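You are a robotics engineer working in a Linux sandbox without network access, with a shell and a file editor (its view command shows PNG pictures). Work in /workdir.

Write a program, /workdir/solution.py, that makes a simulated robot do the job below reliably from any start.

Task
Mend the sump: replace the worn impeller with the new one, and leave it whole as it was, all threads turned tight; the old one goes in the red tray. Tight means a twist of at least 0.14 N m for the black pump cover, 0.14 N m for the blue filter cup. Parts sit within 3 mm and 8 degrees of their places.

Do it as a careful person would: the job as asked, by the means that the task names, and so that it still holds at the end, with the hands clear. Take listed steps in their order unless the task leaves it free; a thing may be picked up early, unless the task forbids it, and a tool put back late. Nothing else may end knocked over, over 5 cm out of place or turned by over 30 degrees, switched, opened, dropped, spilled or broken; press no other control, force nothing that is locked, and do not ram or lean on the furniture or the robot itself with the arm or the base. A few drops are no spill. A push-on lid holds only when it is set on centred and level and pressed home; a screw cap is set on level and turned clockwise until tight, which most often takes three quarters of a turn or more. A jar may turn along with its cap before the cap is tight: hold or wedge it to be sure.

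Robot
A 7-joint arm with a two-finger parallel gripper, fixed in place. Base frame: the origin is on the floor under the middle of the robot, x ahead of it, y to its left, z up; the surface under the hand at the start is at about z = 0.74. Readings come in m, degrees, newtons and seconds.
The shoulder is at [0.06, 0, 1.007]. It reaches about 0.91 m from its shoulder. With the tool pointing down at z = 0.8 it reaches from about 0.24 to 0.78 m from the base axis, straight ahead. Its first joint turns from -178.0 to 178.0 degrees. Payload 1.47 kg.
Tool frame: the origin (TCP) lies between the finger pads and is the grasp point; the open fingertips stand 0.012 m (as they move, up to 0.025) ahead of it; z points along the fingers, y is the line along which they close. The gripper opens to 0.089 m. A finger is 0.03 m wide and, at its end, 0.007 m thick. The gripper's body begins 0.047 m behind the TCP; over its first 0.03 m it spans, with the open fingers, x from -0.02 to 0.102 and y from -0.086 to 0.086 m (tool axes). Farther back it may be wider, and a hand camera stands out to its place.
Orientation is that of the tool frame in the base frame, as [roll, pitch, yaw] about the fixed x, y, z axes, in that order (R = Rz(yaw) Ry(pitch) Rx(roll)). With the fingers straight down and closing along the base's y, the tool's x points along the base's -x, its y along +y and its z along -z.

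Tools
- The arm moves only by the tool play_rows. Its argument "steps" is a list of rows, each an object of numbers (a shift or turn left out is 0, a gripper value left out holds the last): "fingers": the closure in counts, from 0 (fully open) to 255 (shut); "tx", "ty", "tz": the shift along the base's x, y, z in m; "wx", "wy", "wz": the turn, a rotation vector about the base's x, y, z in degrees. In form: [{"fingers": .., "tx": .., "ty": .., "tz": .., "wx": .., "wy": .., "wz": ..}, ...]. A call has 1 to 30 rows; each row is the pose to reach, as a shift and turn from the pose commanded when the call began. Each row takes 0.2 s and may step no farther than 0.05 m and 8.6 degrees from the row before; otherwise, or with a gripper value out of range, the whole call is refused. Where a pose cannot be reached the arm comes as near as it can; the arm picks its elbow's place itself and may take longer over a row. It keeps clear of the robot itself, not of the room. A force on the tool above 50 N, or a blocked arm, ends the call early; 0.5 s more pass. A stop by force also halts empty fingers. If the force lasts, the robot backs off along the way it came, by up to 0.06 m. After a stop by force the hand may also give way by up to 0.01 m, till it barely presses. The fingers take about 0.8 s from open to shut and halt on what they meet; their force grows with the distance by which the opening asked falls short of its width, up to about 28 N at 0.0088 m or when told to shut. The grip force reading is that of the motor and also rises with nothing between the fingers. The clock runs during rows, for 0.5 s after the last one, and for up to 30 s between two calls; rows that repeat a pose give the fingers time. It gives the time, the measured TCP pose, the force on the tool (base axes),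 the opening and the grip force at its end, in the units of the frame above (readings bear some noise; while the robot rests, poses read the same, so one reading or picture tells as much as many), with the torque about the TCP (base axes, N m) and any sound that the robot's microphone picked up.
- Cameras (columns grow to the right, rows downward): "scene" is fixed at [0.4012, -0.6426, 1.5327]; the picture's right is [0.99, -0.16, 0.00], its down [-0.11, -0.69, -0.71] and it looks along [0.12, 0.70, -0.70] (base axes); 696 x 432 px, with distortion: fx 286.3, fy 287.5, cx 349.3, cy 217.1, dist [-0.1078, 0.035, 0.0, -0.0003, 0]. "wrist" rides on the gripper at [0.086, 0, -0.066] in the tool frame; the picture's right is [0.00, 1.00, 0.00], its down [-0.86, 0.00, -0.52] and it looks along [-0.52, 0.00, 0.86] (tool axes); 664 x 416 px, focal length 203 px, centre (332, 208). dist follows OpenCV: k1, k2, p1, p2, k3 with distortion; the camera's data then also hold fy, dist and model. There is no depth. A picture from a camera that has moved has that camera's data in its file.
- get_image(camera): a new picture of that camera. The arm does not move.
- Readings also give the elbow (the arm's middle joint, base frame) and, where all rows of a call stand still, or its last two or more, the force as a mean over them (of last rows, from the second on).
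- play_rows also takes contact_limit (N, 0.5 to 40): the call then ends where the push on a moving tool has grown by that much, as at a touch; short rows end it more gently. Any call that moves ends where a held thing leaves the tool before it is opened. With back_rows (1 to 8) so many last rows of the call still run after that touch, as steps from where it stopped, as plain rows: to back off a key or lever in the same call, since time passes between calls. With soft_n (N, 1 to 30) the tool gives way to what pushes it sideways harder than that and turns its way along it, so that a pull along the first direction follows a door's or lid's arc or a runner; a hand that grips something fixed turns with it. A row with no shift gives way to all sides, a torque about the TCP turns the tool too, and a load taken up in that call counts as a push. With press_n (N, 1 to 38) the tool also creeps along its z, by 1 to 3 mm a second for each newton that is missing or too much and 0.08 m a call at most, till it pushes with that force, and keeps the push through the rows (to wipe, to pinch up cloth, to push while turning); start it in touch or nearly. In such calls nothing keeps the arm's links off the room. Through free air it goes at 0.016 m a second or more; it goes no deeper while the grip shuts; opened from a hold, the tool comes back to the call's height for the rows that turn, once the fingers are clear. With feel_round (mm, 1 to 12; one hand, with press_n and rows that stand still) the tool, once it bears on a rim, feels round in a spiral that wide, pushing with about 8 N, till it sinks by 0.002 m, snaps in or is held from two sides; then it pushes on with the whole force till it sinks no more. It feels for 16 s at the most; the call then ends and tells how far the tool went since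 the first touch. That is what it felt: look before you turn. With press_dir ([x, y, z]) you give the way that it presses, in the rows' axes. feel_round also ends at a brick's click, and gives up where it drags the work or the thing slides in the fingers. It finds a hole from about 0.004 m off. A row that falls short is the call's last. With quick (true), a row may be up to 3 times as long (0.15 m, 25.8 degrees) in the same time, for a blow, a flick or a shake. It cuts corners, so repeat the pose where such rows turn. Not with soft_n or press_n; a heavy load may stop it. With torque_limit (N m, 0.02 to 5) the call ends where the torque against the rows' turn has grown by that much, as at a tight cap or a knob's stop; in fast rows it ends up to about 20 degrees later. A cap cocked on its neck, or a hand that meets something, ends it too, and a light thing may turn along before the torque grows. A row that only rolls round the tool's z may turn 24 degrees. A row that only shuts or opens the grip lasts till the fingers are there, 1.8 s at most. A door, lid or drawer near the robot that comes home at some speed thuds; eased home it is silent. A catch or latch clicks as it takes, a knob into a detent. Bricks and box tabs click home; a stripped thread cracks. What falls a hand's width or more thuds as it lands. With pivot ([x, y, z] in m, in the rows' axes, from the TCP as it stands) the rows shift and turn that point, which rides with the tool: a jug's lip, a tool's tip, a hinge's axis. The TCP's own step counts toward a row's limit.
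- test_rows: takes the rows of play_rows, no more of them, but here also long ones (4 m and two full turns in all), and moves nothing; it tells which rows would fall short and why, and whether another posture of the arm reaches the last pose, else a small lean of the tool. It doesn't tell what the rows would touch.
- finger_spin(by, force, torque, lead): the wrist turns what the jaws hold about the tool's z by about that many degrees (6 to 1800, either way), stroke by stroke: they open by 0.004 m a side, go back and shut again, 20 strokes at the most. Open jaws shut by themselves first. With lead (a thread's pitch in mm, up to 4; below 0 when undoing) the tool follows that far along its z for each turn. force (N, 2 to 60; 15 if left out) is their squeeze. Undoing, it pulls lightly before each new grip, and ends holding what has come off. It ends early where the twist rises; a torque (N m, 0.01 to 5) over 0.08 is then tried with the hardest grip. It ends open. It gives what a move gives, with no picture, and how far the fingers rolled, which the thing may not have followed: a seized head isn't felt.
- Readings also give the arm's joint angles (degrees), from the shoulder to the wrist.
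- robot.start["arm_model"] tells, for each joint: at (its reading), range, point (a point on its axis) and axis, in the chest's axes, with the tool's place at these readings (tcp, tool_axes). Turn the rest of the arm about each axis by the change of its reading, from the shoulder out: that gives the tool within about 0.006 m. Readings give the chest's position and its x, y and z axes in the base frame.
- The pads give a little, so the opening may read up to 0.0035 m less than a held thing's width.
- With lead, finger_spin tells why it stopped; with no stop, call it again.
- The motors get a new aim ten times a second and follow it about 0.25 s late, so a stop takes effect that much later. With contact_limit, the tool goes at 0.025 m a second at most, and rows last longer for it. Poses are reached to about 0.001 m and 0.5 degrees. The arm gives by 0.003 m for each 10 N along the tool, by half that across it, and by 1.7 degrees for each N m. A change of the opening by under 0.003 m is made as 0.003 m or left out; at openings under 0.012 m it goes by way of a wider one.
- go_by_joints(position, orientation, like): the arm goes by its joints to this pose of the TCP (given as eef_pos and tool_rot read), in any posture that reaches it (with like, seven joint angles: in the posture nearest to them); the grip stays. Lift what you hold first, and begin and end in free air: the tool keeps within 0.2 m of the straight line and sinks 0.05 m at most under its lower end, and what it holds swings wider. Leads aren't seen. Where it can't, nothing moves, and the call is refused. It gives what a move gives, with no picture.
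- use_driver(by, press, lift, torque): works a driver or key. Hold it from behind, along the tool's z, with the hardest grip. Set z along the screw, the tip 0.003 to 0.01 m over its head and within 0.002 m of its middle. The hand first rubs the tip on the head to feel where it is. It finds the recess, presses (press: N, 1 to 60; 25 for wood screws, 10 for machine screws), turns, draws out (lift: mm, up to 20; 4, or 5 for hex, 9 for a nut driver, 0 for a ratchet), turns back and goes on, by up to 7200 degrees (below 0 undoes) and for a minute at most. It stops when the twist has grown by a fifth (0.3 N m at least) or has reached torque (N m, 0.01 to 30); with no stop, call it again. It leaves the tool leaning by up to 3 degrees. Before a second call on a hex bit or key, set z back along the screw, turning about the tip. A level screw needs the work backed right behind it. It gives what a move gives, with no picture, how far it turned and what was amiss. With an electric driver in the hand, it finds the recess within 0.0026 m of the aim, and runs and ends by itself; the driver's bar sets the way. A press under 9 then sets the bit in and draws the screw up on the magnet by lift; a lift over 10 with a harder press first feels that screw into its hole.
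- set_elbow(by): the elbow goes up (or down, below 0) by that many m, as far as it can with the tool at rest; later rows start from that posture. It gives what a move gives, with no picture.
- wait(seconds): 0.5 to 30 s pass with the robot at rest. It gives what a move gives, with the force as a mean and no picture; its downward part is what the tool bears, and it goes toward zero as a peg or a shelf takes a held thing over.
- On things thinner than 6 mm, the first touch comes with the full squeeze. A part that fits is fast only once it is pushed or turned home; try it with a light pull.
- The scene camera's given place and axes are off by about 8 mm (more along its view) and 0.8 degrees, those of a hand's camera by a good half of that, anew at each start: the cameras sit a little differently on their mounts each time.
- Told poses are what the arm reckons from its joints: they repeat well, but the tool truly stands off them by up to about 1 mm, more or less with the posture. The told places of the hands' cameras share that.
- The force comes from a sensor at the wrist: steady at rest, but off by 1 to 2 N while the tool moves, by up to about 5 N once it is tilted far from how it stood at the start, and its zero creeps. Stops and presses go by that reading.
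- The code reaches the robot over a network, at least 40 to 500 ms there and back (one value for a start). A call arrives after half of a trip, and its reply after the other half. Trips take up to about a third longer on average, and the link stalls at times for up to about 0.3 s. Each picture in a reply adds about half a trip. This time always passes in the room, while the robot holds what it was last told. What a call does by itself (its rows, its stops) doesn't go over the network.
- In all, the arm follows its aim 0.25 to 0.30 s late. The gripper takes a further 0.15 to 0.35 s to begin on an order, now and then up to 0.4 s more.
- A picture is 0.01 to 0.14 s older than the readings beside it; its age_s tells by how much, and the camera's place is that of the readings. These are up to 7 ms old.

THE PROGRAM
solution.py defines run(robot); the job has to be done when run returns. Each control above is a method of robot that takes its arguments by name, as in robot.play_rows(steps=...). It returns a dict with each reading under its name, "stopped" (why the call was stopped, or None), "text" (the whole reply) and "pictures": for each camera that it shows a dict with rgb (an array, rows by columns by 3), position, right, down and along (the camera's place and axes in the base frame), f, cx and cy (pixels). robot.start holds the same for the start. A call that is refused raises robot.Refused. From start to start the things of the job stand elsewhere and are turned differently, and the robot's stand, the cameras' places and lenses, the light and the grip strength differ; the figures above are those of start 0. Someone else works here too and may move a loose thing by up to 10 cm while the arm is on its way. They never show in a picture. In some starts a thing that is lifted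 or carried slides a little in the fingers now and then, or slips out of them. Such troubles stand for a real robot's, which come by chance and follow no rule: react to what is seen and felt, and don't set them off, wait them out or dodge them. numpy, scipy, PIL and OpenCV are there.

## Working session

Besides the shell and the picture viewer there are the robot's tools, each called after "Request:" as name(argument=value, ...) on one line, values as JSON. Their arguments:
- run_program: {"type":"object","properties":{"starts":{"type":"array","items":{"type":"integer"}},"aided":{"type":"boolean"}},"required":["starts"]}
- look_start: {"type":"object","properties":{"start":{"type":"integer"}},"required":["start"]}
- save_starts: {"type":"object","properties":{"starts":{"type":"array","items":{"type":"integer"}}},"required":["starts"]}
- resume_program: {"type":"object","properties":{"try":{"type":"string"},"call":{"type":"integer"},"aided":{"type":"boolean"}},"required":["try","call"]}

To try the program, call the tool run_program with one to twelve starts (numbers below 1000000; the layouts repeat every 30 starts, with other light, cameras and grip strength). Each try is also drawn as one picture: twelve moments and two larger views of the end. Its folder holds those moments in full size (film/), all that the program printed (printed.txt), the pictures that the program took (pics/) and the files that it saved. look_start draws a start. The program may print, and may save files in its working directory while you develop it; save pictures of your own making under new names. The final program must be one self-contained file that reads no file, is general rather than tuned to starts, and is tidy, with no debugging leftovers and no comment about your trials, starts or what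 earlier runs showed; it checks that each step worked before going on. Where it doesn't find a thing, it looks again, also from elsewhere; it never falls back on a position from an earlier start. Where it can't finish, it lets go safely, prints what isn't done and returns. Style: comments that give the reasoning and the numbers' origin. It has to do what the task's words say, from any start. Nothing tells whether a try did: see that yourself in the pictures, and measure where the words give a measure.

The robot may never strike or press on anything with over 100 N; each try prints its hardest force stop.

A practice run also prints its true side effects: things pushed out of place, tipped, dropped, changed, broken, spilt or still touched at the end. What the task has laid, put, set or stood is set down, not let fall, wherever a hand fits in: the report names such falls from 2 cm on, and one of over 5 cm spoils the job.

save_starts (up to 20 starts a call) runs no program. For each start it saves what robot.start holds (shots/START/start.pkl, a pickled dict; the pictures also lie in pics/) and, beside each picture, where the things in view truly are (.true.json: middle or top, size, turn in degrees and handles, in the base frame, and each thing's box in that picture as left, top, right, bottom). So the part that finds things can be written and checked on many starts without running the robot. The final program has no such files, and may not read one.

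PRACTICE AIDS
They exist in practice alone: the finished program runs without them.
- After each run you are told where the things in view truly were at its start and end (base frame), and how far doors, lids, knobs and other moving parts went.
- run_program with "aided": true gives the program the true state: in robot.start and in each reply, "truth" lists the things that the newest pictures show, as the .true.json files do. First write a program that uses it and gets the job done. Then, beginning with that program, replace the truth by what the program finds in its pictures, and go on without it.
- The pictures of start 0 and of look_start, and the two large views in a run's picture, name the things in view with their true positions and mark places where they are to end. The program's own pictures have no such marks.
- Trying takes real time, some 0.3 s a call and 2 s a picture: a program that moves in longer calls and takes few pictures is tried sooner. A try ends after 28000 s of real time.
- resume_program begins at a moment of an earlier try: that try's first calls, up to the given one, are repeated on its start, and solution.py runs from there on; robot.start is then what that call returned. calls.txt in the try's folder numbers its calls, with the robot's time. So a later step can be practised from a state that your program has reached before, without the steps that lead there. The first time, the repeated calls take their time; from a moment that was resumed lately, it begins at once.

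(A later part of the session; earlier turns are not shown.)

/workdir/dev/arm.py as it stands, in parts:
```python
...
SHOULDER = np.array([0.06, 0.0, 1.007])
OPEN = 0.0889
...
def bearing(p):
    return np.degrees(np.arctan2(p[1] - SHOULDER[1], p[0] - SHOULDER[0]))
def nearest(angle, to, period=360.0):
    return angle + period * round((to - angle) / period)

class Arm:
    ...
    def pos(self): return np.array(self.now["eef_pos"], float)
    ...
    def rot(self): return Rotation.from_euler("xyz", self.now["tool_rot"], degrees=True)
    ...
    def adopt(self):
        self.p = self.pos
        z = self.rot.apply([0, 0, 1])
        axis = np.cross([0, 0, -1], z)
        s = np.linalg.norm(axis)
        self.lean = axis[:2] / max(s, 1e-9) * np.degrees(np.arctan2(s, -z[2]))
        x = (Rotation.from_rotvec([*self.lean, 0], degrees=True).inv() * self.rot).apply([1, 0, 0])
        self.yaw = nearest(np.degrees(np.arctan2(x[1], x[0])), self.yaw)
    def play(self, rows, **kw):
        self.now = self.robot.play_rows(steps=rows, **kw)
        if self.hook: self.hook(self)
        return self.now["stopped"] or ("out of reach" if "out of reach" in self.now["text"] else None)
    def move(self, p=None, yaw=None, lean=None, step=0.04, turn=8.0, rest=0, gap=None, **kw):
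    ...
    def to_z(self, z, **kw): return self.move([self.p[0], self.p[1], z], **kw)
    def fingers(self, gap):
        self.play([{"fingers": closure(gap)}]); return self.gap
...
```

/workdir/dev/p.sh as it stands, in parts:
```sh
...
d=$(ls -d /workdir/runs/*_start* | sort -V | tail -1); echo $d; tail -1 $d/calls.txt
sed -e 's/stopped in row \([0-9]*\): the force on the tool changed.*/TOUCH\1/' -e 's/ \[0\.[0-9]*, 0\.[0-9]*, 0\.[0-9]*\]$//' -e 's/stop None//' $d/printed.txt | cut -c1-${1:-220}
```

```bash
cd /workdir; cat > dev/e13.py <<'E'
import pickle
NAMES=dict(cap='red hub cap',arm='grey spray arm',ring='yellow bearing ring',cup='blue filter cup',screen='steel screen',cover='black pump cover',worn='worn impeller',new='new impeller',tray='red tray',leaflet='sump leaflet')
G=dict(cap=(.027,.873,.026),arm=(.026,.856,.047),ring=(.0265,.844,.036),cup=(.070,.776,.012),screen=(.030,.812,.042),cover=(.067,.776,.030),worn=(.039,.778,.018),new=(.039,.778,.018))
def tilt_for(p):
    r=np.hypot(p[0]-0.06,p[1])
    for t in np.arange(0,46,2.0):
        c,s=np.cos(np.radians(t)),np.sin(np.radians(t))
        if 0.076*c+0.247*s+np.sqrt(0.649**2-(p[2]+0.247*c-0.076*s-1.007)**2)>r+0.015: return t
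    return 45.
def lean_of(p,t):
    b=np.radians(bearing(p)); return np.array([np.sin(b),-np.cos(b)])*t
def run(robot):
    a=Arm(robot); T={}; st=dict(held=None,ref=None,n=0); log=open('events.txt','w'); data=[]
    def say(*x): print(*x,file=log); log.flush()
    def upd(tr,tag=''):
        for t in tr:
            for k,n in NAMES.items():
                if t['name']==n:
                    c=np.array(t['centre'])
                    if k==st['held']:
                        x=a.rot.apply([1,0,0])
                        o=np.r_[a.rot.inv().apply(c-a.pos)*1000,t['yaw']-np.degrees(np.arctan2(x[1],x[0])),t['tilt']]
                        if st['ref'] is None: st['ref']=o
                        else:
                            d=o-st['ref']; d[3]=(d[3]+180)%360-180
                            if np.abs(d)[:3].max()>2.2 or np.abs(d)[3:].max()>2.5:
                                say('  SLID',k,'call',st['n'],'t',a.now['t'],np.round(d,1).tolist(),'gap',a.gap,'tcp',a.pos.round(3),str(a.now['stopped'])[:60]); st['ref']=o
                    elif k in T and np.linalg.norm(c-T[k]['centre'])>0.006:
                        say('  MOVED',k,'call',st['n'],'t',a.now['t'],T[k]['centre'],T[k]['yaw'],'->',t['centre'],t['yaw'],'tilt',t['tilt'],'tcp',a.pos.round(3))
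                    T[k]=t
    def hook(a):
        st['n']+=1; upd(a.now['truth'])
        if 'heard' in a.now['text']: say('  ',[l for l in a.now['text'].split('\n') if 'heard' in l],st['n'])
        if a.now['stopped'] and 'as much as' not in a.now['stopped'] and 'amount' not in a.now['stopped'] and 'sank' not in a.now['stopped']: say('  STOP',a.now['stopped'],st['n'])
        if 'out of reach' in a.now['text']: say('  REACH',st['n'],a.pos)
    def look(tag,k=None):
        st['n']+=1; r=robot.get_image(camera='wrist'); upd(r['truth']); pic=dict(r['pictures']['wrist']); pic['rgb']=cv2.imencode('.png',pic['rgb'])[1]
        data.append(dict(tag=tag,part=k,call=st['n'],pic=pic,truth=r['truth'],now={q:v for q,v in a.now.items() if q not in('truth','pictures')},held=st['held']))
    a.hook=hook; upd(robot.start['truth'])
    r=robot.go_by_joints(position=[0.42,-0.2,1.15],orientation=[180,0,-170],like=[-29,0,0,90,0,90,141]); a.now=r; a.yaw=-170; a.adopt(); st['n']+=1
    a.move([0.42,-0.2,1.15],yaw=-170,lean=(0,0),rest=1); look('survey')
    a.move([0.45,-0.1,1.12],yaw=-100,rest=1); look('survey')
    S=np.array(T['screen']['centre'][:2]); az=bearing(S); HI=0.93
    for dx,dy,z,y in [(0,0,.96,-90),(-.03,0,1.02,az-140),(-.06,.03,.97,-10),(-.05,-.05,1.04,80),(0,0,.935,90)]:
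        a.move([S[0]+dx,S[1]+dy,z],yaw=y,rest=1,gap=OPEN); look('calib')
    def xy(k): return np.array(T[k]['centre'][:2])
    def touch():
        a.move([*S,0.925],yaw=-90,gap=0); a.fingers(0); f=a.now['contact_force'][2]; a.to_z(0.905,contact_limit=4,step=0.004); z=a.pos[2]; g=a.now['contact_force'][2]; say('touch',z,round(g-f,1),T['cap']['foot_top_z'])
    touch(); a.to_z(HI)
    def grab(k,yaw=None):
        off,_,w=G[k]
        for i in range(4):
            p=xy(k); z=T[k]['foot_top_z'][0]+off; t=tilt_for([*p,z+0.05]); L=lean_of(p,t); z+=0.015*np.sin(np.radians(t))+0.0245*(np.cos(np.radians(t))-1)
            if t>0: yaw=bearing(p)
            u=(p-SHOULDER[:2])/np.linalg.norm(p-SHOULDER[:2]); r=np.linalg.norm(p-SHOULDER[:2])
            a.move([*(p-u*max(0,r-0.68)*0.6),HI],yaw=yaw,lean=L,gap=w+0.02,rest=1); look('hover',k)
            if np.linalg.norm(p-xy(k))>0.003: continue
            if T[k]['tilt']>8: raise RuntimeError(k+' tilted')
            a.move([*p,min(HI,max(z,T[k]['foot_top_z'][1]+0.0245)+0.025)],rest=1); look('low',k)
            if np.linalg.norm(p-xy(k))>0.003: a.to_z(HI); continue
            a.to_z(z,contact_limit=5); a.fingers(0); st.update(held=k,ref=None); upd(a.now['truth'])
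            if abs(a.gap-w)<0.004: look('grip',k); return t
            say('miss',k,a.gap); st['held']=None; a.fingers(w+0.02); a.to_z(HI)
        raise RuntimeError('no grip '+k)
    def lost(k):
        if a.gap<G[k][2]-0.004 or a.now['finger_force']<5:
            st['held']=None; look('lost',k); say('  LOST',k,a.pos,a.gap,T[k]); a.fingers(0.06); a.move(rest=3); a.to_z(HI); look('lost',k); say('  lies',T[k]); return True
    def drop(k): st['held']=None; a.fingers(G[k][2]+0.02)
    def carry(k,p,z,yaw=None):
        return a.to_z(HI) or a.move([*p,HI],yaw=yaw,step=0.03) or a.to_z(z,rest=1)
    def park(k,p,yaw=-90):
        for i in range(3):
            carry(k,p,0.74+G[k][0]+0.02,yaw)
            if not lost(k): break
            if np.linalg.norm(xy(k)-S)>0.2 and T[k]['tilt']<8: return
            grab(k,-90)
        look('carry',k); a.to_z(0.73+G[k][0],contact_limit=3); drop(k); a.to_z(HI)
    def fit(k,p,yaw,top,press=8):
        for i in range(3):
            grab(k,nearest(T[k]['yaw'],-90,180 if k in('cup','arm','new') else 360) if k in('cup','arm','new','screen') else -90); y0=T[k]['yaw']-a.yaw
            carry(k,p,top+G[k][0]+0.01,yaw-nearest(y0,0,180))
            if not lost(k): break
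        look('carry',k)
        e=p-xy(k); a.move(a.p+[*e,0],rest=1); want=G[k][1]+(0.004 if k in('cup','cover') else 0); dz=a.pos[2]-T[k]['foot_top_z'][0]
        a.to_z(want+dz-0.002,contact_limit=4); s=f"fit {k} direct {T[k]['foot_top_z'][0]-want:.4f}"
        for i in range(3):
            if T[k]['foot_top_z'][0]-want<0.0015: break
            a.play([{'tz':0.0}]*5,press_n=press,feel_round=3); a.adopt(); s+=f" feel {T[k]['foot_top_z'][0]-want:.4f}"
            if T[k]['foot_top_z'][0]-want>0.0015: a.to_z(want+dz-0.002,contact_limit=6); s+=f" down {T[k]['foot_top_z'][0]-want:.4f}"
        say(s); look('seat',k)
    def regrip(k,c,yaw):
        z=T[k]['foot_top_z'][0]+G[k][0]; st['held']=None; a.fingers(G[k][2]+0.014)
        if k=='cup': a.move([*c,z+0.02])
        a.move(yaw=yaw,lean=(0,0),turn=8); a.move([*c,z]); a.fingers(0); st.update(held=k,ref=None)
    def unscrew(k):
        grab(k,-90); c=xy(k); 
        a.move(a.p+[0,0,0.002],yaw=90); regrip(k,c,-90); a.move(a.p+[0,0,0.003],yaw=100); z=a.pos[2]; a.move(a.p+[0,0,0.004]); say('unscrew',k,round(a.pos[2]-z,4))
        a.move(yaw=90)
    def screw(k):
        c=xy(k); y=a.yaw; a.move(a.p+[0,0,-0.002]); a.move(a.p+[0,0,-0.002],yaw=y-180); regrip(k,c,y); a.move(a.p+[0,0,-0.0015],yaw=y-135,rest=3); m0=a.now['moment'][2]
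        a.move(a.p+[0,0,-0.0007],yaw=y-200,turn=1,torque_limit=0.26); s=f'screw {k} m0 {m0} {y-a.yaw+180:.1f} {a.now["moment"][2]}'
        for i in range(5):
            a.move(yaw=a.yaw-1,rest=2); s+=f' {a.now["moment"][2]}'
            if a.now['moment'][2]>0.3: break
        say(s,T[k]['yaw'],T[k]['foot_top_z']); drop(k); a.to_z(HI)
    obst=[(S,0.16),(xy('new'),0.07),(S+[0.11,0.3],0.08)]; spot={}
    g=np.array([(x,y) for x in np.arange(0.3,0.7,0.02) for y in S[1]+np.arange(-0.5,0.5,0.02)]); r=np.hypot(g[:,0]-0.06,g[:,1]); g=g[(r>0.30)&(r<0.66)]
    for k,rad in [('cover',0.07),('screen',0.11),('cup',0.05),('arm',0.05),('ring',0.045),('cap',0.045),('new',0.06)]:
        offs=[(0,d) for d in ((-0.13,-0.06,0,0.06,0.13) if k=='arm' else (0,))]
        ok=np.all([np.linalg.norm(g+o-c,axis=1)>rad+R for c,R in obst for o in offs],axis=0)
        p=g[ok][np.argmin(np.linalg.norm(g[ok]-(S if k!='new' else xy('new')),axis=1))]; spot[k]=p; obst+=[(p+o,rad) for o in offs]
    try:
        for k in ('cap','arm','ring'): grab(k,-90); park(k,spot[k])
        C=xy('cup'); unscrew('cup'); park('cup',spot['cup']); grab('screen',-90); park('screen',spot['screen']); unscrew('cover'); park('cover',spot['cover'])
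        for i in range(3):
            grab('worn',-90); a.to_z(0.88); p=xy('tray'); t=tilt_for([*p,0.83]); L=lean_of(p,t); u=(p-SHOULDER[:2])/np.linalg.norm(p-SHOULDER[:2]); q=p-u*0.039*np.sin(np.radians(t))
            if not lost('worn'):
                a.move([*(q-u*0.05),0.87],yaw=bearing(p),lean=L,rest=1)
            if not lost('worn'):
                look('tray','worn'); p=xy('tray'); q=p-u*0.039*np.sin(np.radians(t)); a.move([*q,0.815])
            if not lost('worn'): break
        a.to_z(0.775,contact_limit=3); drop('worn'); a.to_z(0.84); a.move([*(q-u*0.08),HI],lean=(0,0),rest=1); look('tray'); say('worn',T['worn']['centre'],T['worn']['tilt'],T['tray']['centre'])
        a.move([*S,0.88],yaw=-90,gap=0.05,rest=1); look('shaft'); a.to_z(HI)
        if tilt_for([*xy('new'),0.83])>0:
            t=grab('new'); u=a.p[:2]-SHOULDER[:2]; u/=np.linalg.norm(u); a.to_z(0.82) or a.move([*(a.p[:2]-0.04*u),0.9]) or a.move([*spot['new'],0.9]) or a.to_z(0.80)
            if not lost('new'): a.to_z(0.77,contact_limit=3); drop('new')
            a.to_z(HI); a.move(lean=(0,0))
        fit('new',S,-90,0.792); drop('new'); a.to_z(0.88,rest=1); look('done','new'); a.to_z(HI)
        fit('cover',S,86,0.805); screw('cover'); look('done','cover')
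        fit('screen',S,-90,0.844); drop('screen'); a.to_z(HI); look('done','screen')
        fit('cup',C,86,0.815); screw('cup'); look('done','cup')
        for k in ('ring','arm','cap'): fit(k,S,-90,0.884); drop(k); a.to_z(HI); look('done',k)
        touch(); s='press'
        for i in range(22):
            a.to_z(a.p[2]-(0.006 if i==0 else 0.0015),rest=1); f=a.now['contact_force']; s+=f' {f[2]:.0f}'
            if 'snap' in a.now['text'] or np.linalg.norm(f)>45: break
        say(s,f,a.pos,T['cap']['foot_top_z']); a.move([*S,0.925]); touch(); a.to_z(0.97); look('done')
    except RuntimeError as e:
        say('ERR',e); print('ERR',e)
        for y in (-90,0,90): a.move([*xy(str(e).split()[0] if 'tilted' in str(e) else 'new'),HI],yaw=y,rest=1); look('tipped')
    finally:
        pickle.dump(data,open('data.pkl','wb'))
E
(echo "import cv2"; cat dev/arm.py dev/e13.py) > solution.py
```

```text
(no output)
```

Request:
run_program(starts=[5,7,9], aided=true)

```text
start 5: the program ran to its end; ended at 542 s after 332 calls; force stops 0; side effects: none; picture: runs/020_start5/film.png
truly, at the start (base frame, m): new impeller middle [0.639, -0.499, 0.752], turned -24.0 degrees; steel screen middle [0.65, -0.26, 0.821], turned -90.0 degrees; yellow bearing ring middle [0.65, -0.26, 0.85], turned -90.0 degrees; grey spray arm middle [0.65, -0.26, 0.864], turned -90.0 degrees; black pump cover middle [0.65, -0.26, 0.83], turned -90.0 degrees; blue filter cup middle [0.584, -0.26, 0.805], turned -90.0 degrees; red hub cap middle [0.65, -0.26, 0.882], turned -90.0 degrees; sump tray top [0.76, 0.04, 0.744], turned -90.0 degrees
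truly, at the end (base frame, m): steel screen middle [0.651, -0.26, 0.821], turned -90.0 degrees; grey spray arm middle [0.65, -0.26, 0.864], turned -90.0 degrees; black pump cover middle [0.65, -0.26, 0.83], turned -95.0 degrees; blue filter cup middle [0.584, -0.26, 0.805], turned -94.0 degrees; red hub cap middle [0.65, -0.26, 0.882], turned -90.0 degrees; worn impeller middle [0.758, 0.039, 0.756], turned 3.0 degrees; sump tray top [0.76, 0.04, 0.744], turned -90.0 degrees; red tray middle [0.76, 0.04, 0.752], turned -90.0 degrees; sump leaflet middle [0.829, -0.64, 0.873], turned -100.0 degrees

start 7: the program ran to its end; ended at 567 s after 333 calls; force stops 0; side effects: none; picture: runs/020_start7/film.png
truly, at the start (base frame, m): new impeller middle [0.681, -0.54, 0.752], turned 77.0 degrees; steel screen middle [0.65, -0.26, 0.821], turned -90.0 degrees; yellow bearing ring middle [0.65, -0.26, 0.85], turned -90.0 degrees; grey spray arm middle [0.65, -0.26, 0.864], turned -90.0 degrees; black pump cover middle [0.65, -0.26, 0.83], turned -90.0 degrees; blue filter cup middle [0.584, -0.26, 0.805], turned -90.0 degrees; red hub cap middle [0.65, -0.26, 0.882], turned -90.0 degrees; sump tray top [0.76, 0.04, 0.744], turned -90.0 degrees
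truly, at the end (base frame, m): steel screen middle [0.65, -0.26, 0.821], turned -90.0 degrees; yellow bearing ring middle [0.65, -0.26, 0.85], turned -90.0 degrees; grey spray arm middle [0.65, -0.26, 0.864], turned -90.0 degrees; black pump cover middle [0.65, -0.26, 0.83], turned -95.0 degrees; blue filter cup middle [0.584, -0.26, 0.805], turned -95.0 degrees; red hub cap middle [0.65, -0.26, 0.882], turned -90.0 degrees; worn impeller middle [0.763, 0.04, 0.756], turned 3.0 degrees; sump tray top [0.76, 0.04, 0.744], turned -90.0 degrees; sump leaflet middle [0.893, -0.528, 0.873], turned -100.0 degrees; red tray middle [0.76, 0.04, 0.752], turned -90.0 degrees

start 9: the program crashed; ended at 76 s after 48 calls; force stops 0; side effects: none; picture: runs/020_start9/film.png
truly, at the start (base frame, m): new impeller middle [0.677, -0.372, 0.752], turned -10.0 degrees; steel screen middle [0.65, -0.21, 0.821], turned -90.0 degrees; grey spray arm middle [0.65, -0.21, 0.864], turned -90.0 degrees; black pump cover middle [0.65, -0.21, 0.83], turned -90.0 degrees; blue filter cup middle [0.584, -0.21, 0.805], turned -90.0 degrees; red hub cap middle [0.65, -0.21, 0.882], turned -90.0 degrees; sump tray top [0.76, 0.09, 0.744], turned -90.0 degrees
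truly, at the end (base frame, m): new impeller middle [0.677, -0.372, 0.752], turned -10.0 degrees; steel screen middle [0.65, -0.21, 0.821], turned -90.0 degrees; yellow bearing ring middle [0.65, -0.21, 0.85], turned -90.0 degrees; grey spray arm middle [0.441, -0.49, 0.748], turned -90.0 degrees; black pump cover middle [0.65, -0.21, 0.83], turned -90.0 degrees; blue filter cup middle [0.584, -0.21, 0.805], turned -90.0 degrees; red hub cap middle [0.338, -0.131, 0.748], turned -90.0 degrees
Traceback (most recent call last):
  File "solution.py", line 180, in run
    for k in ('cap','arm','ring'): grab(k,-90); park(k,spot[k])
                                   ~~~~^^^^^^^
  File "solution.py", line 120, in grab
    p=xy(k); z=T[k]['foot_top_z'][0]+off; t=tilt_for([*p,z+0.05]); L=lean_of(p,t); z+=0.015*np.sin(np.radians(t))+0.0245*(np.cos(np.radians(t))-1)
  File "solution.py", line 113, in xy
    def xy(k): return np.array(T[k]['centre'][:2])
                               ~^^^
KeyError: 'ring'
```

```bash
cd /workdir; for s in 5 7 9; do echo == $s; cut -c1-230 runs/020_start$s/events.txt; done
```

```text
== 5
touch 0.9141 0.7 [0.873, 0.89]
   ['heard: pop'] 28
unscrew cup 0.0037
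unscrew cover 0.0045
worn [0.758, 0.039, 0.756] 0 [0.76, 0.04, 0.752]
fit new direct 0.0110 feel 0.0000
  SLID cover call 192 t 315.4 [0.6, -2.3, -0.2, 0.1, 0.0] gap 0.0301 tcp [ 0.65 -0.26  0.93] None
fit cover direct 0.0000
screw cover m0 0.02 361.4 -0.13 0.25 0.43 -95.0 [0.776, 0.884]
fit screen direct 0.0000
fit cup direct 0.0000
screw cup m0 -0.03 360.6 0.12 0.46 -94.0 [0.776, 0.834]
fit ring direct 0.0000
fit arm direct 0.0000
fit cap direct 0.0010
touch 0.9153 0.6 [0.874, 0.891]
   ['heard: snap'] 326
press 8 9 12 13 16 17 20 21 24 25 27 [-11.7, 5.1, 26.6] [ 0.6499 -0.2602  0.9139] [0.873, 0.89]
touch 0.9142 0.9 [0.873, 0.89]
== 7
touch 0.915 0.7 [0.873, 0.89]
   ['heard: pop'] 28
  SLID arm call 43 t 71.8 [-0.7, 0.1, 7.9, 0.0, 0.0] gap 0.0471 tcp [ 0.3   -0.26   0.929] None
  SLID arm call 44 t 73.7 [0.6, 8.7, 11.8, -1.0, 0.0] gap 0.0334 tcp [ 0.299 -0.261  0.786] stopped in row 5: the held thing left the tool; the commande
  STOP stopped in row 5: the held thing left the tool; the commanded pose is now the measured one 44
  LOST arm [ 0.2993 -0.2606  0.7859] 0.0334 {'name': 'grey spray arm', 'centre': [0.291, -0.26, 0.748], 'size': [0.324, 0.047, 0.016], 'yaw': -91.0, 'tilt': 0, 'foot_top_z': [0.74, 0.756]}
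  lies {'name': 'grey spray arm', 'centre': [0.291, -0.26, 0.748], 'size': [0.324, 0.047, 0.016], 'yaw': -91.0, 'tilt': 0, 'foot_top_z': [0.74, 0.756]}
unscrew cup 0.0043
unscrew cover 0.0039
  SLID worn call 139 t 243.7 [2.7, 0.2, 0.6, -0.2, 5.0] gap 0.0179 tcp [0.71  0.037 0.871] None
  SLID worn call 142 t 247.9 [-0.3, -0.0, 0.3, -0.9, -3.0] gap 0.0179 tcp [0.76  0.04  0.786] stopped in row 1: the force on the tool changed by as much a
worn [0.763, 0.04, 0.756] 0 [0.76, 0.04, 0.752]
fit new direct 0.0000
fit cover direct 0.0000
screw cover m0 -0.01 362.1 -0.15 0.27 0.48 -95.0 [0.776, 0.884]
fit screen direct 0.0000
fit cup direct 0.0000
screw cup m0 0.05 360.5 0.12 0.52 -95.0 [0.776, 0.834]
fit ring direct 0.0000
  SLID arm call 287 t 507.1 [1.3, -0.1, 3.6, 0.2, 0.0] gap 0.0471 tcp [ 0.65 -0.26  0.93] None
fit arm direct 0.0000
fit cap direct 0.0090 feel 0.0010
touch 0.9162 0.6 [0.874, 0.891]
   ['heard: snap'] 327
press 8 10 12 14 16 18 20 22 24 25 26 [-11.4, 5.9, 25.9] [ 0.6503 -0.2596  0.9147] [0.873, 0.89]
touch 0.915 0.6 [0.873, 0.89]
== 9
touch 0.9156 0.9 [0.873, 0.89]
   ['heard: pop'] 28
```

```bash
cd /workdir; python3 - <<'E'
s=open('dev/e13.py').read()
s=s.replace("        for k in ('cap','arm','ring'): grab(k,-90); park(k,spot[k])","        T.setdefault('ring',dict(centre=[*S,0.85],yaw=-90,tilt=0,foot_top_z=[.844,.856])); T.setdefault('worn',dict(centre=[*S,0.79],yaw=-90,tilt=0,foot_top_z=[.778,.803]))\n        for k in ('cap','arm','ring'): grab(k,-90); park(k,spot[k])")
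s=s.replace("S=np.array(T['screen']['centre'][:2]); az","S=np.array(T['cap']['centre'][:2]); az")
s=s.replace("turn=1,torque_limit=0.26","turn=1,torque_limit=0.22").replace("for i in range(5):\n            a.move(yaw=a.yaw-1,rest=2)","for i in range(5):\n            a.move(yaw=a.yaw-(i>0),rest=2)").replace("a.now['moment'][2]>0.3: break","a.now['moment'][2]>0.22: break")
open('dev/e13.py','w').write(s)
E
(echo "import cv2"; cat dev/arm.py dev/e13.py) > solution.py
```

```text
(no output)
```

Request:
run_program(starts=[0,8,9,10,11,12,13,14,15,16], aided=true)

```text
start 0: the program ran to its end; ended at 607 s after 320 calls; force stops 0; side effects: none; picture: runs/021_start0/film.png
truly, at the start (base frame, m): new impeller middle [0.58, -0.467, 0.752], turned 61.0 degrees; steel screen middle [0.65, -0.26, 0.821], turned -90.0 degrees; yellow bearing ring middle [0.65, -0.26, 0.85], turned -90.0 degrees; grey spray arm middle [0.65, -0.26, 0.864], turned -90.0 degrees; black pump cover middle [0.65, -0.26, 0.83], turned -90.0 degrees; blue filter cup middle [0.584, -0.26, 0.805], turned -90.0 degrees; red hub cap middle [0.65, -0.26, 0.882], turned -90.0 degrees; sump tray top [0.76, 0.04, 0.744], turned -90.0 degrees
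truly, at the end (base frame, m): steel screen middle [0.65, -0.261, 0.821], turned -90.0 degrees; grey spray arm middle [0.65, -0.26, 0.864], turned -90.0 degrees; blue filter cup middle [0.584, -0.26, 0.805], turned -95.0 degrees; red hub cap middle [0.65, -0.26, 0.882], turned -90.0 degrees; worn impeller middle [0.762, 0.041, 0.756], turned 3.0 degrees; sump tray top [0.76, 0.04, 0.744], turned -90.0 degrees; red tray middle [0.76, 0.04, 0.752], turned -90.0 degrees; sump leaflet middle [0.792, -0.662, 0.873], turned -84.0 degrees

start 8: the program ran to its end; ended at 523 s after 329 calls; force stops 0; side effects: none; picture: runs/021_start8/film.png
truly, at the start (base frame, m): new impeller middle [0.464, -0.358, 0.752], turned -115.0 degrees; steel screen middle [0.65, -0.26, 0.821], turned -90.0 degrees; yellow bearing ring middle [0.65, -0.26, 0.85], turned -90.0 degrees; grey spray arm middle [0.65, -0.26, 0.864], turned -90.0 degrees; black pump cover middle [0.65, -0.26, 0.83], turned -90.0 degrees; blue filter cup middle [0.584, -0.26, 0.805], turned -90.0 degrees; red hub cap middle [0.65, -0.26, 0.882], turned -90.0 degrees; sump tray top [0.76, 0.04, 0.744], turned -90.0 degrees
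truly, at the end (base frame, m): steel screen middle [0.65, -0.26, 0.821], turned -89.0 degrees; yellow bearing ring middle [0.65, -0.26, 0.85], turned -90.0 degrees; grey spray arm middle [0.65, -0.26, 0.864], turned -90.0 degrees; black pump cover middle [0.65, -0.26, 0.83], turned -94.0 degrees; blue filter cup middle [0.584, -0.26, 0.805], turned -94.0 degrees; red hub cap middle [0.65, -0.26, 0.882], turned -90.0 degrees; worn impeller middle [0.76, 0.039, 0.756], turned 3.0 degrees; sump tray top [0.76, 0.04, 0.744], turned -90.0 degrees; red tray middle [0.76, 0.04, 0.752], turned -90.0 degrees; sump leaflet middle [0.823, -0.638, 0.873], turned -87.0 degrees

start 9: the program ran to its end; ended at 558 s after 349 calls; force stops 0; side effects: none; picture: runs/021_start9/film.png
truly, at the start (base frame, m): new impeller middle [0.677, -0.372, 0.752], turned -10.0 degrees; steel screen middle [0.65, -0.21, 0.821], turned -90.0 degrees; grey spray arm middle [0.65, -0.21, 0.864], turned -90.0 degrees; black pump cover middle [0.65, -0.21, 0.83], turned -90.0 degrees; blue filter cup middle [0.584, -0.21, 0.805], turned -90.0 degrees; red hub cap middle [0.65, -0.21, 0.882], turned -90.0 degrees; sump tray top [0.76, 0.09, 0.744], turned -90.0 degrees
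truly, at the end (base frame, m): steel screen middle [0.65, -0.21, 0.821], turned -90.0 degrees; grey spray arm middle [0.651, -0.21, 0.864], turned -90.0 degrees; black pump cover middle [0.65, -0.21, 0.83], turned -94.0 degrees; blue filter cup middle [0.584, -0.21, 0.805], turned -95.0 degrees; red hub cap middle [0.65, -0.21, 0.882], turned -90.0 degrees; worn impeller middle [0.761, 0.092, 0.756], turned 7.0 degrees; sump tray top [0.76, 0.09, 0.744], turned -90.0 degrees; red tray middle [0.76, 0.09, 0.752], turned -90.0 degrees; sump leaflet middle [0.914, -0.475, 0.873], turned -93.0 degrees

start 10: the program ran to its end; ended at 544 s after 311 calls; force stops 0; side effects: none; picture: runs/021_start10/film.png
truly, at the start (base frame, m): new impeller middle [0.449, -0.365, 0.752], turned 160.0 degrees; steel screen middle [0.65, -0.31, 0.821], turned -90.0 degrees; yellow bearing ring middle [0.65, -0.31, 0.85], turned -90.0 degrees; grey spray arm middle [0.65, -0.31, 0.864], turned -90.0 degrees; black pump cover middle [0.65, -0.31, 0.83], turned -90.0 degrees; blue filter cup middle [0.584, -0.31, 0.805], turned -90.0 degrees; red hub cap middle [0.65, -0.31, 0.882], turned -90.0 degrees; sump tray top [0.76, -0.01, 0.744], turned -90.0 degrees
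truly, at the end (base frame, m): steel screen middle [0.651, -0.311, 0.821], turned -90.0 degrees; grey spray arm middle [0.65, -0.31, 0.864], turned -90.0 degrees; black pump cover middle [0.65, -0.31, 0.83], turned -94.0 degrees; blue filter cup middle [0.584, -0.31, 0.805], turned -94.0 degrees; red hub cap middle [0.65, -0.31, 0.882], turned -90.0 degrees; worn impeller middle [0.759, -0.011, 0.756], turned -1.0 degrees; sump tray top [0.76, -0.01, 0.744], turned -90.0 degrees; sump leaflet middle [0.901, -0.527, 0.873], turned -90.0 degrees; red tray middle [0.76, -0.01, 0.752], turned -90.0 degrees

start 11: the program ran to its end; ended at 466 s after 316 calls; force stops 0; side effects: none; picture: runs/021_start11/film.png
truly, at the start (base frame, m): new impeller middle [0.473, -0.306, 0.752], turned 13.0 degrees; steel screen middle [0.65, -0.31, 0.821], turned -90.0 degrees; yellow bearing ring middle [0.65, -0.31, 0.85], turned -90.0 degrees; grey spray arm middle [0.65, -0.31, 0.864], turned -90.0 degrees; black pump cover middle [0.65, -0.31, 0.83], turned -90.0 degrees; blue filter cup middle [0.584, -0.31, 0.805], turned -90.0 degrees; red hub cap middle [0.65, -0.31, 0.882], turned -90.0 degrees; sump tray top [0.76, -0.01, 0.744], turned -90.0 degrees
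truly, at the end (base frame, m): steel screen middle [0.649, -0.31, 0.821], turned -90.0 degrees; yellow bearing ring middle [0.65, -0.31, 0.85], turned -91.0 degrees; grey spray arm middle [0.65, -0.311, 0.864], turned -90.0 degrees; black pump cover middle [0.65, -0.31, 0.83], turned -94.0 degrees; blue filter cup middle [0.584, -0.31, 0.805], turned -105.0 degrees; red hub cap middle [0.65, -0.31, 0.882], turned -90.0 degrees; worn impeller middle [0.759, -0.011, 0.756], turned -1.0 degrees; sump tray top [0.76, -0.01, 0.744], turned -90.0 degrees; red tray middle [0.76, -0.01, 0.752], turned -90.0 degrees; sump leaflet middle [0.901, -0.628, 0.873], turned -91.0 degrees

start 12: the program ran to its end; ended at 619 s after 321 calls; force stops 0; side effects: none; picture: runs/021_start12/film.png
truly, at the start (base frame, m): new impeller middle [0.571, -0.378, 0.752], turned 53.0 degrees; steel screen middle [0.65, -0.16, 0.821], turned -90.0 degrees; grey spray arm middle [0.65, -0.16, 0.864], turned -90.0 degrees; black pump cover middle [0.65, -0.16, 0.83], turned -90.0 degrees; blue filter cup middle [0.584, -0.16, 0.805], turned -90.0 degrees; red hub cap middle [0.65, -0.16, 0.882], turned -90.0 degrees; sump tray top [0.76, 0.14, 0.744], turned -90.0 degrees
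truly, at the end (base frame, m): steel screen middle [0.65, -0.16, 0.821], turned -89.0 degrees; grey spray arm middle [0.65, -0.16, 0.864], turned -90.0 degrees; blue filter cup middle [0.584, -0.16, 0.805], turned -95.0 degrees; red hub cap middle [0.65, -0.16, 0.882], turned -90.0 degrees; worn impeller middle [0.757, 0.138, 0.756], turned 11.0 degrees; sump tray top [0.76, 0.14, 0.744], turned -90.0 degrees; red tray middle [0.76, 0.14, 0.752], turned -90.0 degrees

start 13: the program ran to its end; ended at 504 s after 310 calls; force stops 0; side effects: none; picture: runs/021_start13/film.png
truly, at the start (base frame, m): new impeller middle [0.482, -0.33, 0.752], turned -144.0 degrees; steel screen middle [0.65, -0.26, 0.821], turned -90.0 degrees; yellow bearing ring middle [0.65, -0.26, 0.85], turned -90.0 degrees; grey spray arm middle [0.65, -0.26, 0.864], turned -90.0 degrees; black pump cover middle [0.65, -0.26, 0.83], turned -90.0 degrees; blue filter cup middle [0.584, -0.26, 0.805], turned -90.0 degrees; red hub cap middle [0.65, -0.26, 0.882], turned -90.0 degrees; sump tray top [0.76, 0.04, 0.744], turned -90.0 degrees
truly, at the end (base frame, m): steel screen middle [0.65, -0.26, 0.821], turned -90.0 degrees; grey spray arm middle [0.65, -0.26, 0.864], turned -90.0 degrees; blue filter cup middle [0.584, -0.26, 0.805], turned -94.0 degrees; red hub cap middle [0.65, -0.26, 0.882], turned -90.0 degrees; worn impeller middle [0.759, 0.038, 0.756], turned 3.0 degrees; sump tray top [0.76, 0.04, 0.744], turned -90.0 degrees; red tray middle [0.76, 0.04, 0.752], turned -90.0 degrees; sump leaflet middle [0.909, -0.593, 0.873], turned -93.0 degrees

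start 14: the program ran to its end; ended at 544 s after 346 calls; force stops 0; side effects: none; picture: runs/021_start14/film.png
truly, at the start (base frame, m): new impeller middle [0.443, -0.148, 0.752], turned -46.0 degrees; steel screen middle [0.65, -0.21, 0.821], turned -90.0 degrees; yellow bearing ring middle [0.65, -0.21, 0.85], turned -90.0 degrees; grey spray arm middle [0.65, -0.21, 0.864], turned -90.0 degrees; black pump cover middle [0.65, -0.21, 0.83], turned -90.0 degrees; blue filter cup middle [0.584, -0.21, 0.805], turned -90.0 degrees; red hub cap middle [0.65, -0.21, 0.882], turned -90.0 degrees; sump tray top [0.76, 0.09, 0.744], turned -90.0 degrees
truly, at the end (base frame, m): steel screen middle [0.65, -0.21, 0.821], turned -90.0 degrees; yellow bearing ring middle [0.65, -0.211, 0.85], turned -90.0 degrees; grey spray arm middle [0.65, -0.21, 0.864], turned -90.0 degrees; black pump cover middle [0.65, -0.21, 0.83], turned -94.0 degrees; blue filter cup middle [0.584, -0.21, 0.805], turned -94.0 degrees; red hub cap middle [0.65, -0.21, 0.882], turned -89.0 degrees; worn impeller middle [0.758, 0.089, 0.756], turned 26.0 degrees; sump tray top [0.76, 0.09, 0.744], turned -90.0 degrees; red tray middle [0.76, 0.09, 0.752], turned -90.0 degrees; sump leaflet middle [0.774, -0.601, 0.873], turned -90.0 degrees

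start 15: the program ran to its end; ended at 527 s after 316 calls; force stops 0; side effects: none; picture: runs/021_start15/film.png
truly, at the start (base frame, m): new impeller middle [0.4, -0.283, 0.752], turned -55.0 degrees; steel screen middle [0.65, -0.26, 0.821], turned -90.0 degrees; grey spray arm middle [0.65, -0.26, 0.864], turned -90.0 degrees; black pump cover middle [0.65, -0.26, 0.83], turned -90.0 degrees; blue filter cup middle [0.584, -0.26, 0.805], turned -90.0 degrees; red hub cap middle [0.65, -0.26, 0.882], turned -90.0 degrees; sump tray top [0.76, 0.04, 0.744], turned -90.0 degrees
truly, at the end (base frame, m): steel screen middle [0.65, -0.261, 0.821], turned -90.0 degrees; grey spray arm middle [0.65, -0.26, 0.864], turned -90.0 degrees; black pump cover middle [0.65, -0.26, 0.83], turned -94.0 degrees; blue filter cup middle [0.584, -0.26, 0.805], turned -94.0 degrees; red hub cap middle [0.65, -0.26, 0.882], turned -90.0 degrees; worn impeller middle [0.76, 0.04, 0.756], turned 3.0 degrees; sump tray top [0.76, 0.04, 0.744], turned -90.0 degrees; red tray middle [0.76, 0.04, 0.752], turned -90.0 degrees; sump leaflet middle [0.851, -0.591, 0.873], turned -87.0 degrees

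start 16: the program ran to its end; ended at 138 s after 72 calls; force stops 0; side effects: none; picture: runs/021_start16/film.png
truly, at the start (base frame, m): new impeller middle [0.446, -0.429, 0.752], turned 65.0 degrees; steel screen middle [0.65, -0.36, 0.821], turned -90.0 degrees; yellow bearing ring middle [0.65, -0.36, 0.85], turned -90.0 degrees; grey spray arm middle [0.65, -0.36, 0.864], turned -90.0 degrees; black pump cover middle [0.65, -0.36, 0.83], turned -90.0 degrees; blue filter cup middle [0.584, -0.36, 0.805], turned -90.0 degrees; red hub cap middle [0.65, -0.36, 0.882], turned -90.0 degrees; sump tray top [0.76, -0.06, 0.744], turned -90.0 degrees
truly, at the end (base frame, m): new impeller middle [0.446, -0.429, 0.752], turned 65.0 degrees; steel screen middle [0.65, -0.36, 0.821], turned -90.0 degrees; yellow bearing ring middle [0.65, -0.36, 0.85], turned -90.0 degrees; grey spray arm middle [0.65, -0.36, 0.864], turned -89.0 degrees; black pump cover middle [0.65, -0.36, 0.83], turned -90.0 degrees; blue filter cup middle [0.584, -0.36, 0.805], turned -90.0 degrees; red hub cap middle [0.64, -0.019, 0.748], turned -146.0 degrees; sump tray top [0.76, -0.06, 0.744], turned -90.0 degrees
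ERR no grip arm
```

```bash
cd /workdir; for s in 0 8 9 10 11 12 13 14 15 16; do echo == $s; grep -vE "pop|^touch|direct 0.0000$|^unscrew|snap|^worn|STOP stopped in row .*left|fit cap direct 0.0010" runs/021_start$s/events.txt | sed -e "s/'name': //; s/'size'[^]]*], //; s/stopped in //; s/the force on the tool changed.*/contact/" | cut -c1-200; done
```

```text
== 0
  SLID cup call 82 t 155.7 [-0.0, -0.5, 7.1, 0.0, 1.0] gap 0.0119 tcp [ 0.584 -0.258  0.93 ] None
  SLID new call 157 t 300.2 [-1.0, 0.3, 0.8, 0.5, 3.0] gap 0.018 tcp [ 0.65  -0.259  0.93 ] None
fit new direct -0.0010
screw cover m0 0.02 362.0 -0.23 -0.26 0.22 0.46 -95.0 [0.776, 0.884]
screw cup m0 -0.04 360.5 0.12 0.11 0.46 -95.0 [0.776, 0.834]
  MOVED arm call 267 t 526.1 [0.3, -0.261, 0.748] -90.0 -> [0.283, -0.208, 0.748] -90.0 tilt 0 tcp [ 0.3   -0.262  0.806]
press 8 10 12 14 16 18 20 21 [-8.1, 4.4, 20.7] [ 0.6504 -0.261   0.9142] [0.873, 0.89]
== 8
  SLID screen call 97 t 156.4 [0.6, 0.2, 87.4, -1.0, 0.0] gap 0.0088 tcp [ 0.65  -0.259  0.929] row 3: the held thing left the tool; the commande
  LOST screen [ 0.6503 -0.2592  0.9294] 0.0088 {'steel screen', 'centre': [0.65, -0.26, 0.821], 'yaw': -91.0, 'tilt': 0, 'foot_top_z': [0.812, 0.83]}
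  lies {'steel screen', 'centre': [0.65, -0.26, 0.821], 'yaw': -91.0, 'tilt': 0, 'foot_top_z': [0.812, 0.83]}
  SLID new call 170 t 266.6 [1.7, -0.7, -0.2, 0.0, 3.0] gap 0.0179 tcp [ 0.65 -0.26  0.93] None
fit new direct -0.0010
screw cover m0 -0.03 361.1 -0.2 -0.25 0.23 -94.0 [0.776, 0.884]
screw cup m0 0.03 360.3 0.13 0.12 0.49 -94.0 [0.776, 0.834]
  SLID arm call 285 t 468.9 [-0.4, -0.4, 4.0, 0.1, 0.0] gap 0.0473 tcp [ 0.65 -0.26  0.93] None
press 7 10 11 12 15 16 19 20 23 24 [-12.2, 6.1, 23.7] [ 0.65   -0.2602  0.9146] [0.873, 0.89]
== 9
  SLID cap call 29 t 49.7 [1.5, 0.2, 0.4, -0.9, 3.0] gap 0.026 tcp [ 0.341 -0.13   0.93 ] None
  SLID cap call 32 t 53.6 [-1.4, -0.3, -0.7, 0.1, -3.0] gap 0.026 tcp [ 0.341 -0.131  0.766] row 1: contact
  SLID cup call 70 t 113.6 [4.1, -1.8, -0.2, -0.2, 0.0] gap 0.0121 tcp [ 0.584 -0.214  0.848] None
  SLID cup call 83 t 141.6 [-4.3, 0.4, -0.1, -0.4, 1.0] gap 0.0121 tcp [ 0.545 -0.374  0.929] None
  SLID cover call 111 t 186.6 [4.1, -2.1, -0.3, -0.3, 0.0] gap 0.0299 tcp [ 0.65  -0.214  0.845] None
  SLID cover call 123 t 212.7 [-3.3, 1.1, 0.2, -0.4, 0.0] gap 0.0299 tcp [ 0.44  -0.229  0.931] None
  SLID worn call 141 t 237.6 [0.9, -2.7, -0.0, -0.1, 0.0] gap 0.018 tcp [0.761 0.09  0.783] row 1: contact
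  SLID new call 172 t 282.8 [-1.5, 3.4, 0.6, -0.9, 1.0] gap 0.018 tcp [ 0.651 -0.211  0.93 ] None
fit new direct 0.0100 feel -0.0010
  SLID cover call 191 t 315.6 [3.3, -1.6, -0.5, 0.1, 1.0] gap 0.0299 tcp [ 0.639 -0.212  0.93 ] None
  SLID cover call 199 t 328.0 [-4.6, 1.3, 0.6, 0.9, -1.0] gap 0.0299 tcp [ 0.651 -0.211  0.846] None
screw cover m0 0.02 363.0 0.01 0.01 0.47 -94.0 [0.776, 0.884]
  SLID cup call 239 t 401.4 [4.6, -1.0, 0.4, 0.3, -1.0] gap 0.0121 tcp [ 0.582 -0.219  0.931] None
  SLID cup call 247 t 413.9 [-4.1, 1.2, -0.3, -0.4, 0.0] gap 0.0121 tcp [ 0.584 -0.21   0.848] None
screw cup m0 0.0 361.1 0.09 0.1 0.47 -95.0 [0.776, 0.834]
  MOVED ring call 265 t 453.2 [0.44, -0.111, 0.746] -90.0 -> [0.5, -0.062, 0.746] -83.0 tilt 0 tcp [ 0.44  -0.111  0.801]
  SLID arm call 292 t 491.0 [-0.3, -6.3, 159.4, 2.1, 0.0] gap 0.0139 tcp [ 0.442 -0.49   0.926] row 5: the held thing left the tool; the commande
  LOST arm [ 0.4419 -0.4895  0.9264] 0.0139 {'grey spray arm', 'centre': [0.449, -0.489, 0.748], 'yaw': -88.0, 'tilt': 0, 'foot_top_z': [0.74, 0.756]}
  lies {'grey spray arm', 'centre': [0.449, -0.489, 0.748], 'yaw': -88.0, 'tilt': 0, 'foot_top_z': [0.74, 0.756]}
press 8 9 12 13 16 17 20 21 23 [-9.2, 3.4, 23.4] [ 0.6507 -0.2101  0.9153] [0.873, 0.89]
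== 10
screw cover m0 0.03 361.3 -0.15 -0.2 0.27 -94.0 [0.776, 0.884]
screw cup m0 -0.03 360.3 0.11 0.11 0.5 -94.0 [0.776, 0.834]
press 8 8 11 12 13 [-3.3, 1.8, 13.2] [ 0.6502 -0.3101  0.9144] [0.873, 0.89]
== 11
  SLID ring call 57 t 82.3 [0.2, -0.0, -1.5, 6.0, 0.0] gap 0.0356 tcp [ 0.46  -0.07   0.929] None
  MOVED new call 151 t 224.4 [0.473, -0.306, 0.752] 13.0 -> [0.415, -0.287, 0.752] 15.0 tilt 0 tcp [ 0.472 -0.306  0.813]
screw cover m0 -0.03 361.4 -0.21 -0.24 0.26 -94.0 [0.776, 0.884]
  SLID cup call 234 t 351.5 [0.1, 1.3, -0.1, -0.1, 3.0] gap 0.012 tcp [ 0.581 -0.31   0.851] row 5: it sank and bears again, or is held from t
fit cup direct 0.0020 feel 0.0000
  SLID cup call 237 t 357.2 [-0.7, -0.4, 0.7, 0.2, -3.0] gap 0.012 tcp [ 0.583 -0.31   0.849] None
screw cup m0 0.0 371.7 0.05 0.06 0.24 -105.0 [0.776, 0.834]
press 8 9 11 12 [-3.7, 0.6, 11.7] [ 0.65   -0.3106  0.9142] [0.873, 0.89]
== 12
screw cover m0 0.02 361.4 -0.14 -0.2 0.24 -95.0 [0.776, 0.884]
screw cup m0 -0.02 360.6 0.1 0.1 0.45 -95.0 [0.776, 0.834]
  MOVED ring call 249 t 502.5 [0.359, 0.0, 0.746] -90.0 -> [0.434, -0.027, 0.746] -90.0 tilt 0 tcp [ 0.359 -0.     0.802]
  MOVED ring call 250 t 502.5 [0.434, -0.027, 0.746] -90.0 -> [0.448, -0.032, 0.746] -90.0 tilt 0 tcp [ 0.359 -0.     0.802]
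press 8 10 13 14 17 18 21 23 25 26 [-11.9, 3.7, 25.9] [ 0.6502 -0.1609  0.9143] [0.873, 0.89]
== 13
screw cover m0 0.04 361.7 -0.22 -0.25 0.24 -94.0 [0.776, 0.884]
screw cup m0 0.04 360.6 0.14 0.12 0.5 -94.0 [0.776, 0.834]
press 8 9 12 12 [-5.0, 1.5, 12.0] [ 0.6502 -0.26    0.915 ] [0.873, 0.89]
== 14
  SLID arm call 43 t 66.1 [-0.3, 0.2, 5.1, 0.1, 0.0] gap 0.0472 tcp [ 0.32  -0.209  0.93 ] None
  SLID worn call 137 t 224.3 [23.7, 1.1, 52.7, 4.0, 7.0] gap 0.0 tcp [ 0.65  -0.21   0.881] row 2: the held thing left the tool; the commande
  LOST worn [ 0.6501 -0.2101  0.8806] 0.0 {'worn impeller', 'centre': [0.649, -0.234, 0.802], 'yaw': -86.0, 'tilt': 7, 'foot_top_z': [0.786, 0.819]}
  lies {'worn impeller', 'centre': [0.649, -0.234, 0.802], 'yaw': -86.0, 'tilt': 7, 'foot_top_z': [0.786, 0.819]}
  LOST worn [ 0.6505 -0.2104  0.9306] 0.06 {'worn impeller', 'centre': [0.649, -0.234, 0.802], 'yaw': -86.0, 'tilt': 7, 'foot_top_z': [0.786, 0.819]}
  lies {'worn impeller', 'centre': [0.649, -0.234, 0.802], 'yaw': -86.0, 'tilt': 7, 'foot_top_z': [0.786, 0.819]}
  LOST worn [ 0.6505 -0.2102  0.9303] 0.06 {'worn impeller', 'centre': [0.649, -0.234, 0.802], 'yaw': -86.0, 'tilt': 7, 'foot_top_z': [0.786, 0.819]}
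  lies {'worn impeller', 'centre': [0.649, -0.234, 0.802], 'yaw': -86.0, 'tilt': 7, 'foot_top_z': [0.786, 0.819]}
  SLID worn call 164 t 255.0 [-0.3, 0.4, -0.8, -0.1, -4.0] gap 0.0179 tcp [0.76  0.09  0.782] row 1: contact
  SLID cover call 199 t 304.8 [-5.1, 0.1, 0.5, -0.1, 2.0] gap 0.0301 tcp [ 0.65  -0.21   0.931] None
screw cover m0 0.01 361.4 -0.23 -0.24 0.22 0.38 -94.0 [0.776, 0.884]
screw cup m0 -0.03 360.5 0.12 0.12 0.49 -94.0 [0.776, 0.834]
  MOVED ring call 273 t 446.6 [0.46, -0.029, 0.746] -90.0 -> [0.393, -0.008, 0.746] -96.0 tilt 0 tcp [ 0.46  -0.029  0.802]
  SLID arm call 300 t 481.9 [0.0, 0.1, 6.6, 0.0, 0.0] gap 0.0472 tcp [ 0.321 -0.21   0.93 ] None
fit cap direct 0.0080 feel 0.0010
press 8 9 12 13 16 17 20 21 24 24 [-10.2, 4.0, 24.5] [ 0.6503 -0.2096  0.9138] [0.873, 0.89]
== 15
screw cover m0 -0.04 361.1 -0.08 -0.09 0.25 -94.0 [0.776, 0.884]
screw cup m0 0.02 360.4 0.05 0.04 0.45 -94.0 [0.776, 0.834]
press 8 10 12 13 16 17 19 21 23 24 [-9.7, 4.7, 23.8] [ 0.6501 -0.26    0.9152] [0.873, 0.89]
== 16
  REACH 12 [ 0.5979 -0.3954  1.0269]
  SLID cap call 29 t 57.0 [-0.5, 0.6, 0.4, 2.5, 3.0] gap 0.026 tcp [ 0.639 -0.02   0.93 ] None
miss arm 0.0099
miss arm 0.0099
miss arm 0.0099
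miss arm 0.0099
ERR no grip arm
```

```bash
cd /workdir; sed -n '36,48p' runs/021_start16/calls.txt | cut -c1-250; python3 - <<'E'
import pickle,numpy as np
d=pickle.load(open('runs/021_start16/data.pkl','rb'))
for e in d[7:18]:
    n=e['now']; print(e['tag'],e['part'],e['call'],n['eef_pos'],n['contact_force'],n['finger_gap'],n['joint angles'])
E
```

```text
36 69.6 s get_image
37 71.3 s play_rows
38 71.8 s get_image
39 74.8 s play_rows
40 77.1 s play_rows
41 79.9 s play_rows
42 81.3 s play_rows
43 82.8 s play_rows
44 83.3 s get_image
45 85.1 s play_rows
46 85.6 s get_image
47 88.6 s play_rows
48 91.0 s play_rows
hover cap 22 [0.6444, -0.3561, 0.93] [-0.3, -0.2, -0.1] 0.0456 [-33.0, 43.9, 2.7, 60.5, -1.9, 71.7, 0.8]
low cap 24 [0.6492, -0.3596, 0.9294] [-0.2, 0.2, -0.2] 0.0456 [-32.9, 45.9, 2.7, 57.2, -1.8, 73.0, 0.8]
grip cap 27 [0.6495, -0.3598, 0.9007] [-0.1, -0.2, 0.3] 0.026 [-32.9, 46.4, 2.5, 61.1, -1.8, 68.6, 0.8]
carry cap 31 [0.64, -0.0194, 0.7864] [0.1, 0.4, 0.0] 0.026 [-1.2, 32.0, -0.3, 105.5, -2.6, 38.8, 90.4]
hover arm 36 [0.644, -0.3563, 0.9298] [0.0, 0.3, -0.1] 0.0672 [-31.6, 46.6, 0.3, 55.5, -0.1, 76.0, 0.0]
low arm 38 [0.6495, -0.3595, 0.9214] [-0.2, 0.2, -0.2] 0.0672 [-31.5, 48.9, 0.2, 53.0, -0.1, 76.2, 0.0]
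hover arm 44 [0.6443, -0.3558, 0.9294] [0.1, 0.3, 0.0] 0.0668 [-31.4, 46.3, 0.0, 56.2, 0.2, 75.4, 0.1]
low arm 46 [0.6504, -0.3588, 0.9212] [0.0, 0.0, 0.1] 0.0668 [-31.3, 48.7, 0.0, 53.4, 0.2, 75.8, 0.2]
hover arm 52 [0.6447, -0.3563, 0.9293] [-0.1, 0.1, -0.3] 0.0672 [-31.3, 46.6, -0.2, 55.6, 0.4, 75.8, -0.3]
low arm 54 [0.6499, -0.3599, 0.9213] [-0.1, 0.1, -0.2] 0.0672 [-31.3, 48.9, -0.2, 53.0, 0.4, 76.1, -0.3]
hover arm 60 [0.6441, -0.3559, 0.9304] [-0.1, 0.1, 0.2] 0.0668 [-31.1, 46.1, -0.5, 56.4, 0.6, 75.4, 0.0]
```

```bash
cd /workdir
cat > dev/ds.py <<'E'
import pickle,glob,cv2,numpy as np
NAMES=dict(cap='red hub cap',arm='grey spray arm',ring='yellow bearing ring',cup='blue filter cup',screen='steel screen',cover='black pump cover',worn='worn impeller',new='new impeller',tray='red tray',leaflet='sump leaflet')
RUNS=['020_start5','020_start7']+['021_start%d'%s for s in (0,8,9,10,11,12,13,14,15,16)]
def load(run):
    d=pickle.load(open(f'/workdir/runs/{run}/data.pkl','rb'))
    for e in d:
        e['pic']['rgb']=cv2.imdecode(e['pic']['rgb'],1)
        e['T']={k:t for t in e.get('truth',[]) for k,n in NAMES.items() if t['name']==n}
    return d
def sheet(ims,cols,out='/tmp/m.png',sc=1):
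    ims=[cv2.resize(i,None,fx=sc,fy=sc,interpolation=cv2.INTER_CUBIC) if sc!=1 else i for i in ims]
    h=max(i.shape[0] for i in ims); w=max(i.shape[1] for i in ims); W=np.zeros((h*((len(ims)+cols-1)//cols),w*cols,3),np.uint8)
    for k,i in enumerate(ims): W[(k//cols)*h:(k//cols)*h+i.shape[0],(k%cols)*w:(k%cols)*w+i.shape[1]]=i if i.ndim==3 else i[...,None]
    cv2.imwrite(out,W[...,::-1])
E
python3 - <<'E'
import sys; sys.path.insert(0,'dev')
from ds import *
ims=[]
for r in RUNS:
    d=load(r); ims.append(d[0]['pic']['rgb'])
sheet(ims,3,sc=0.95)
E
```

```text
(no output)
```

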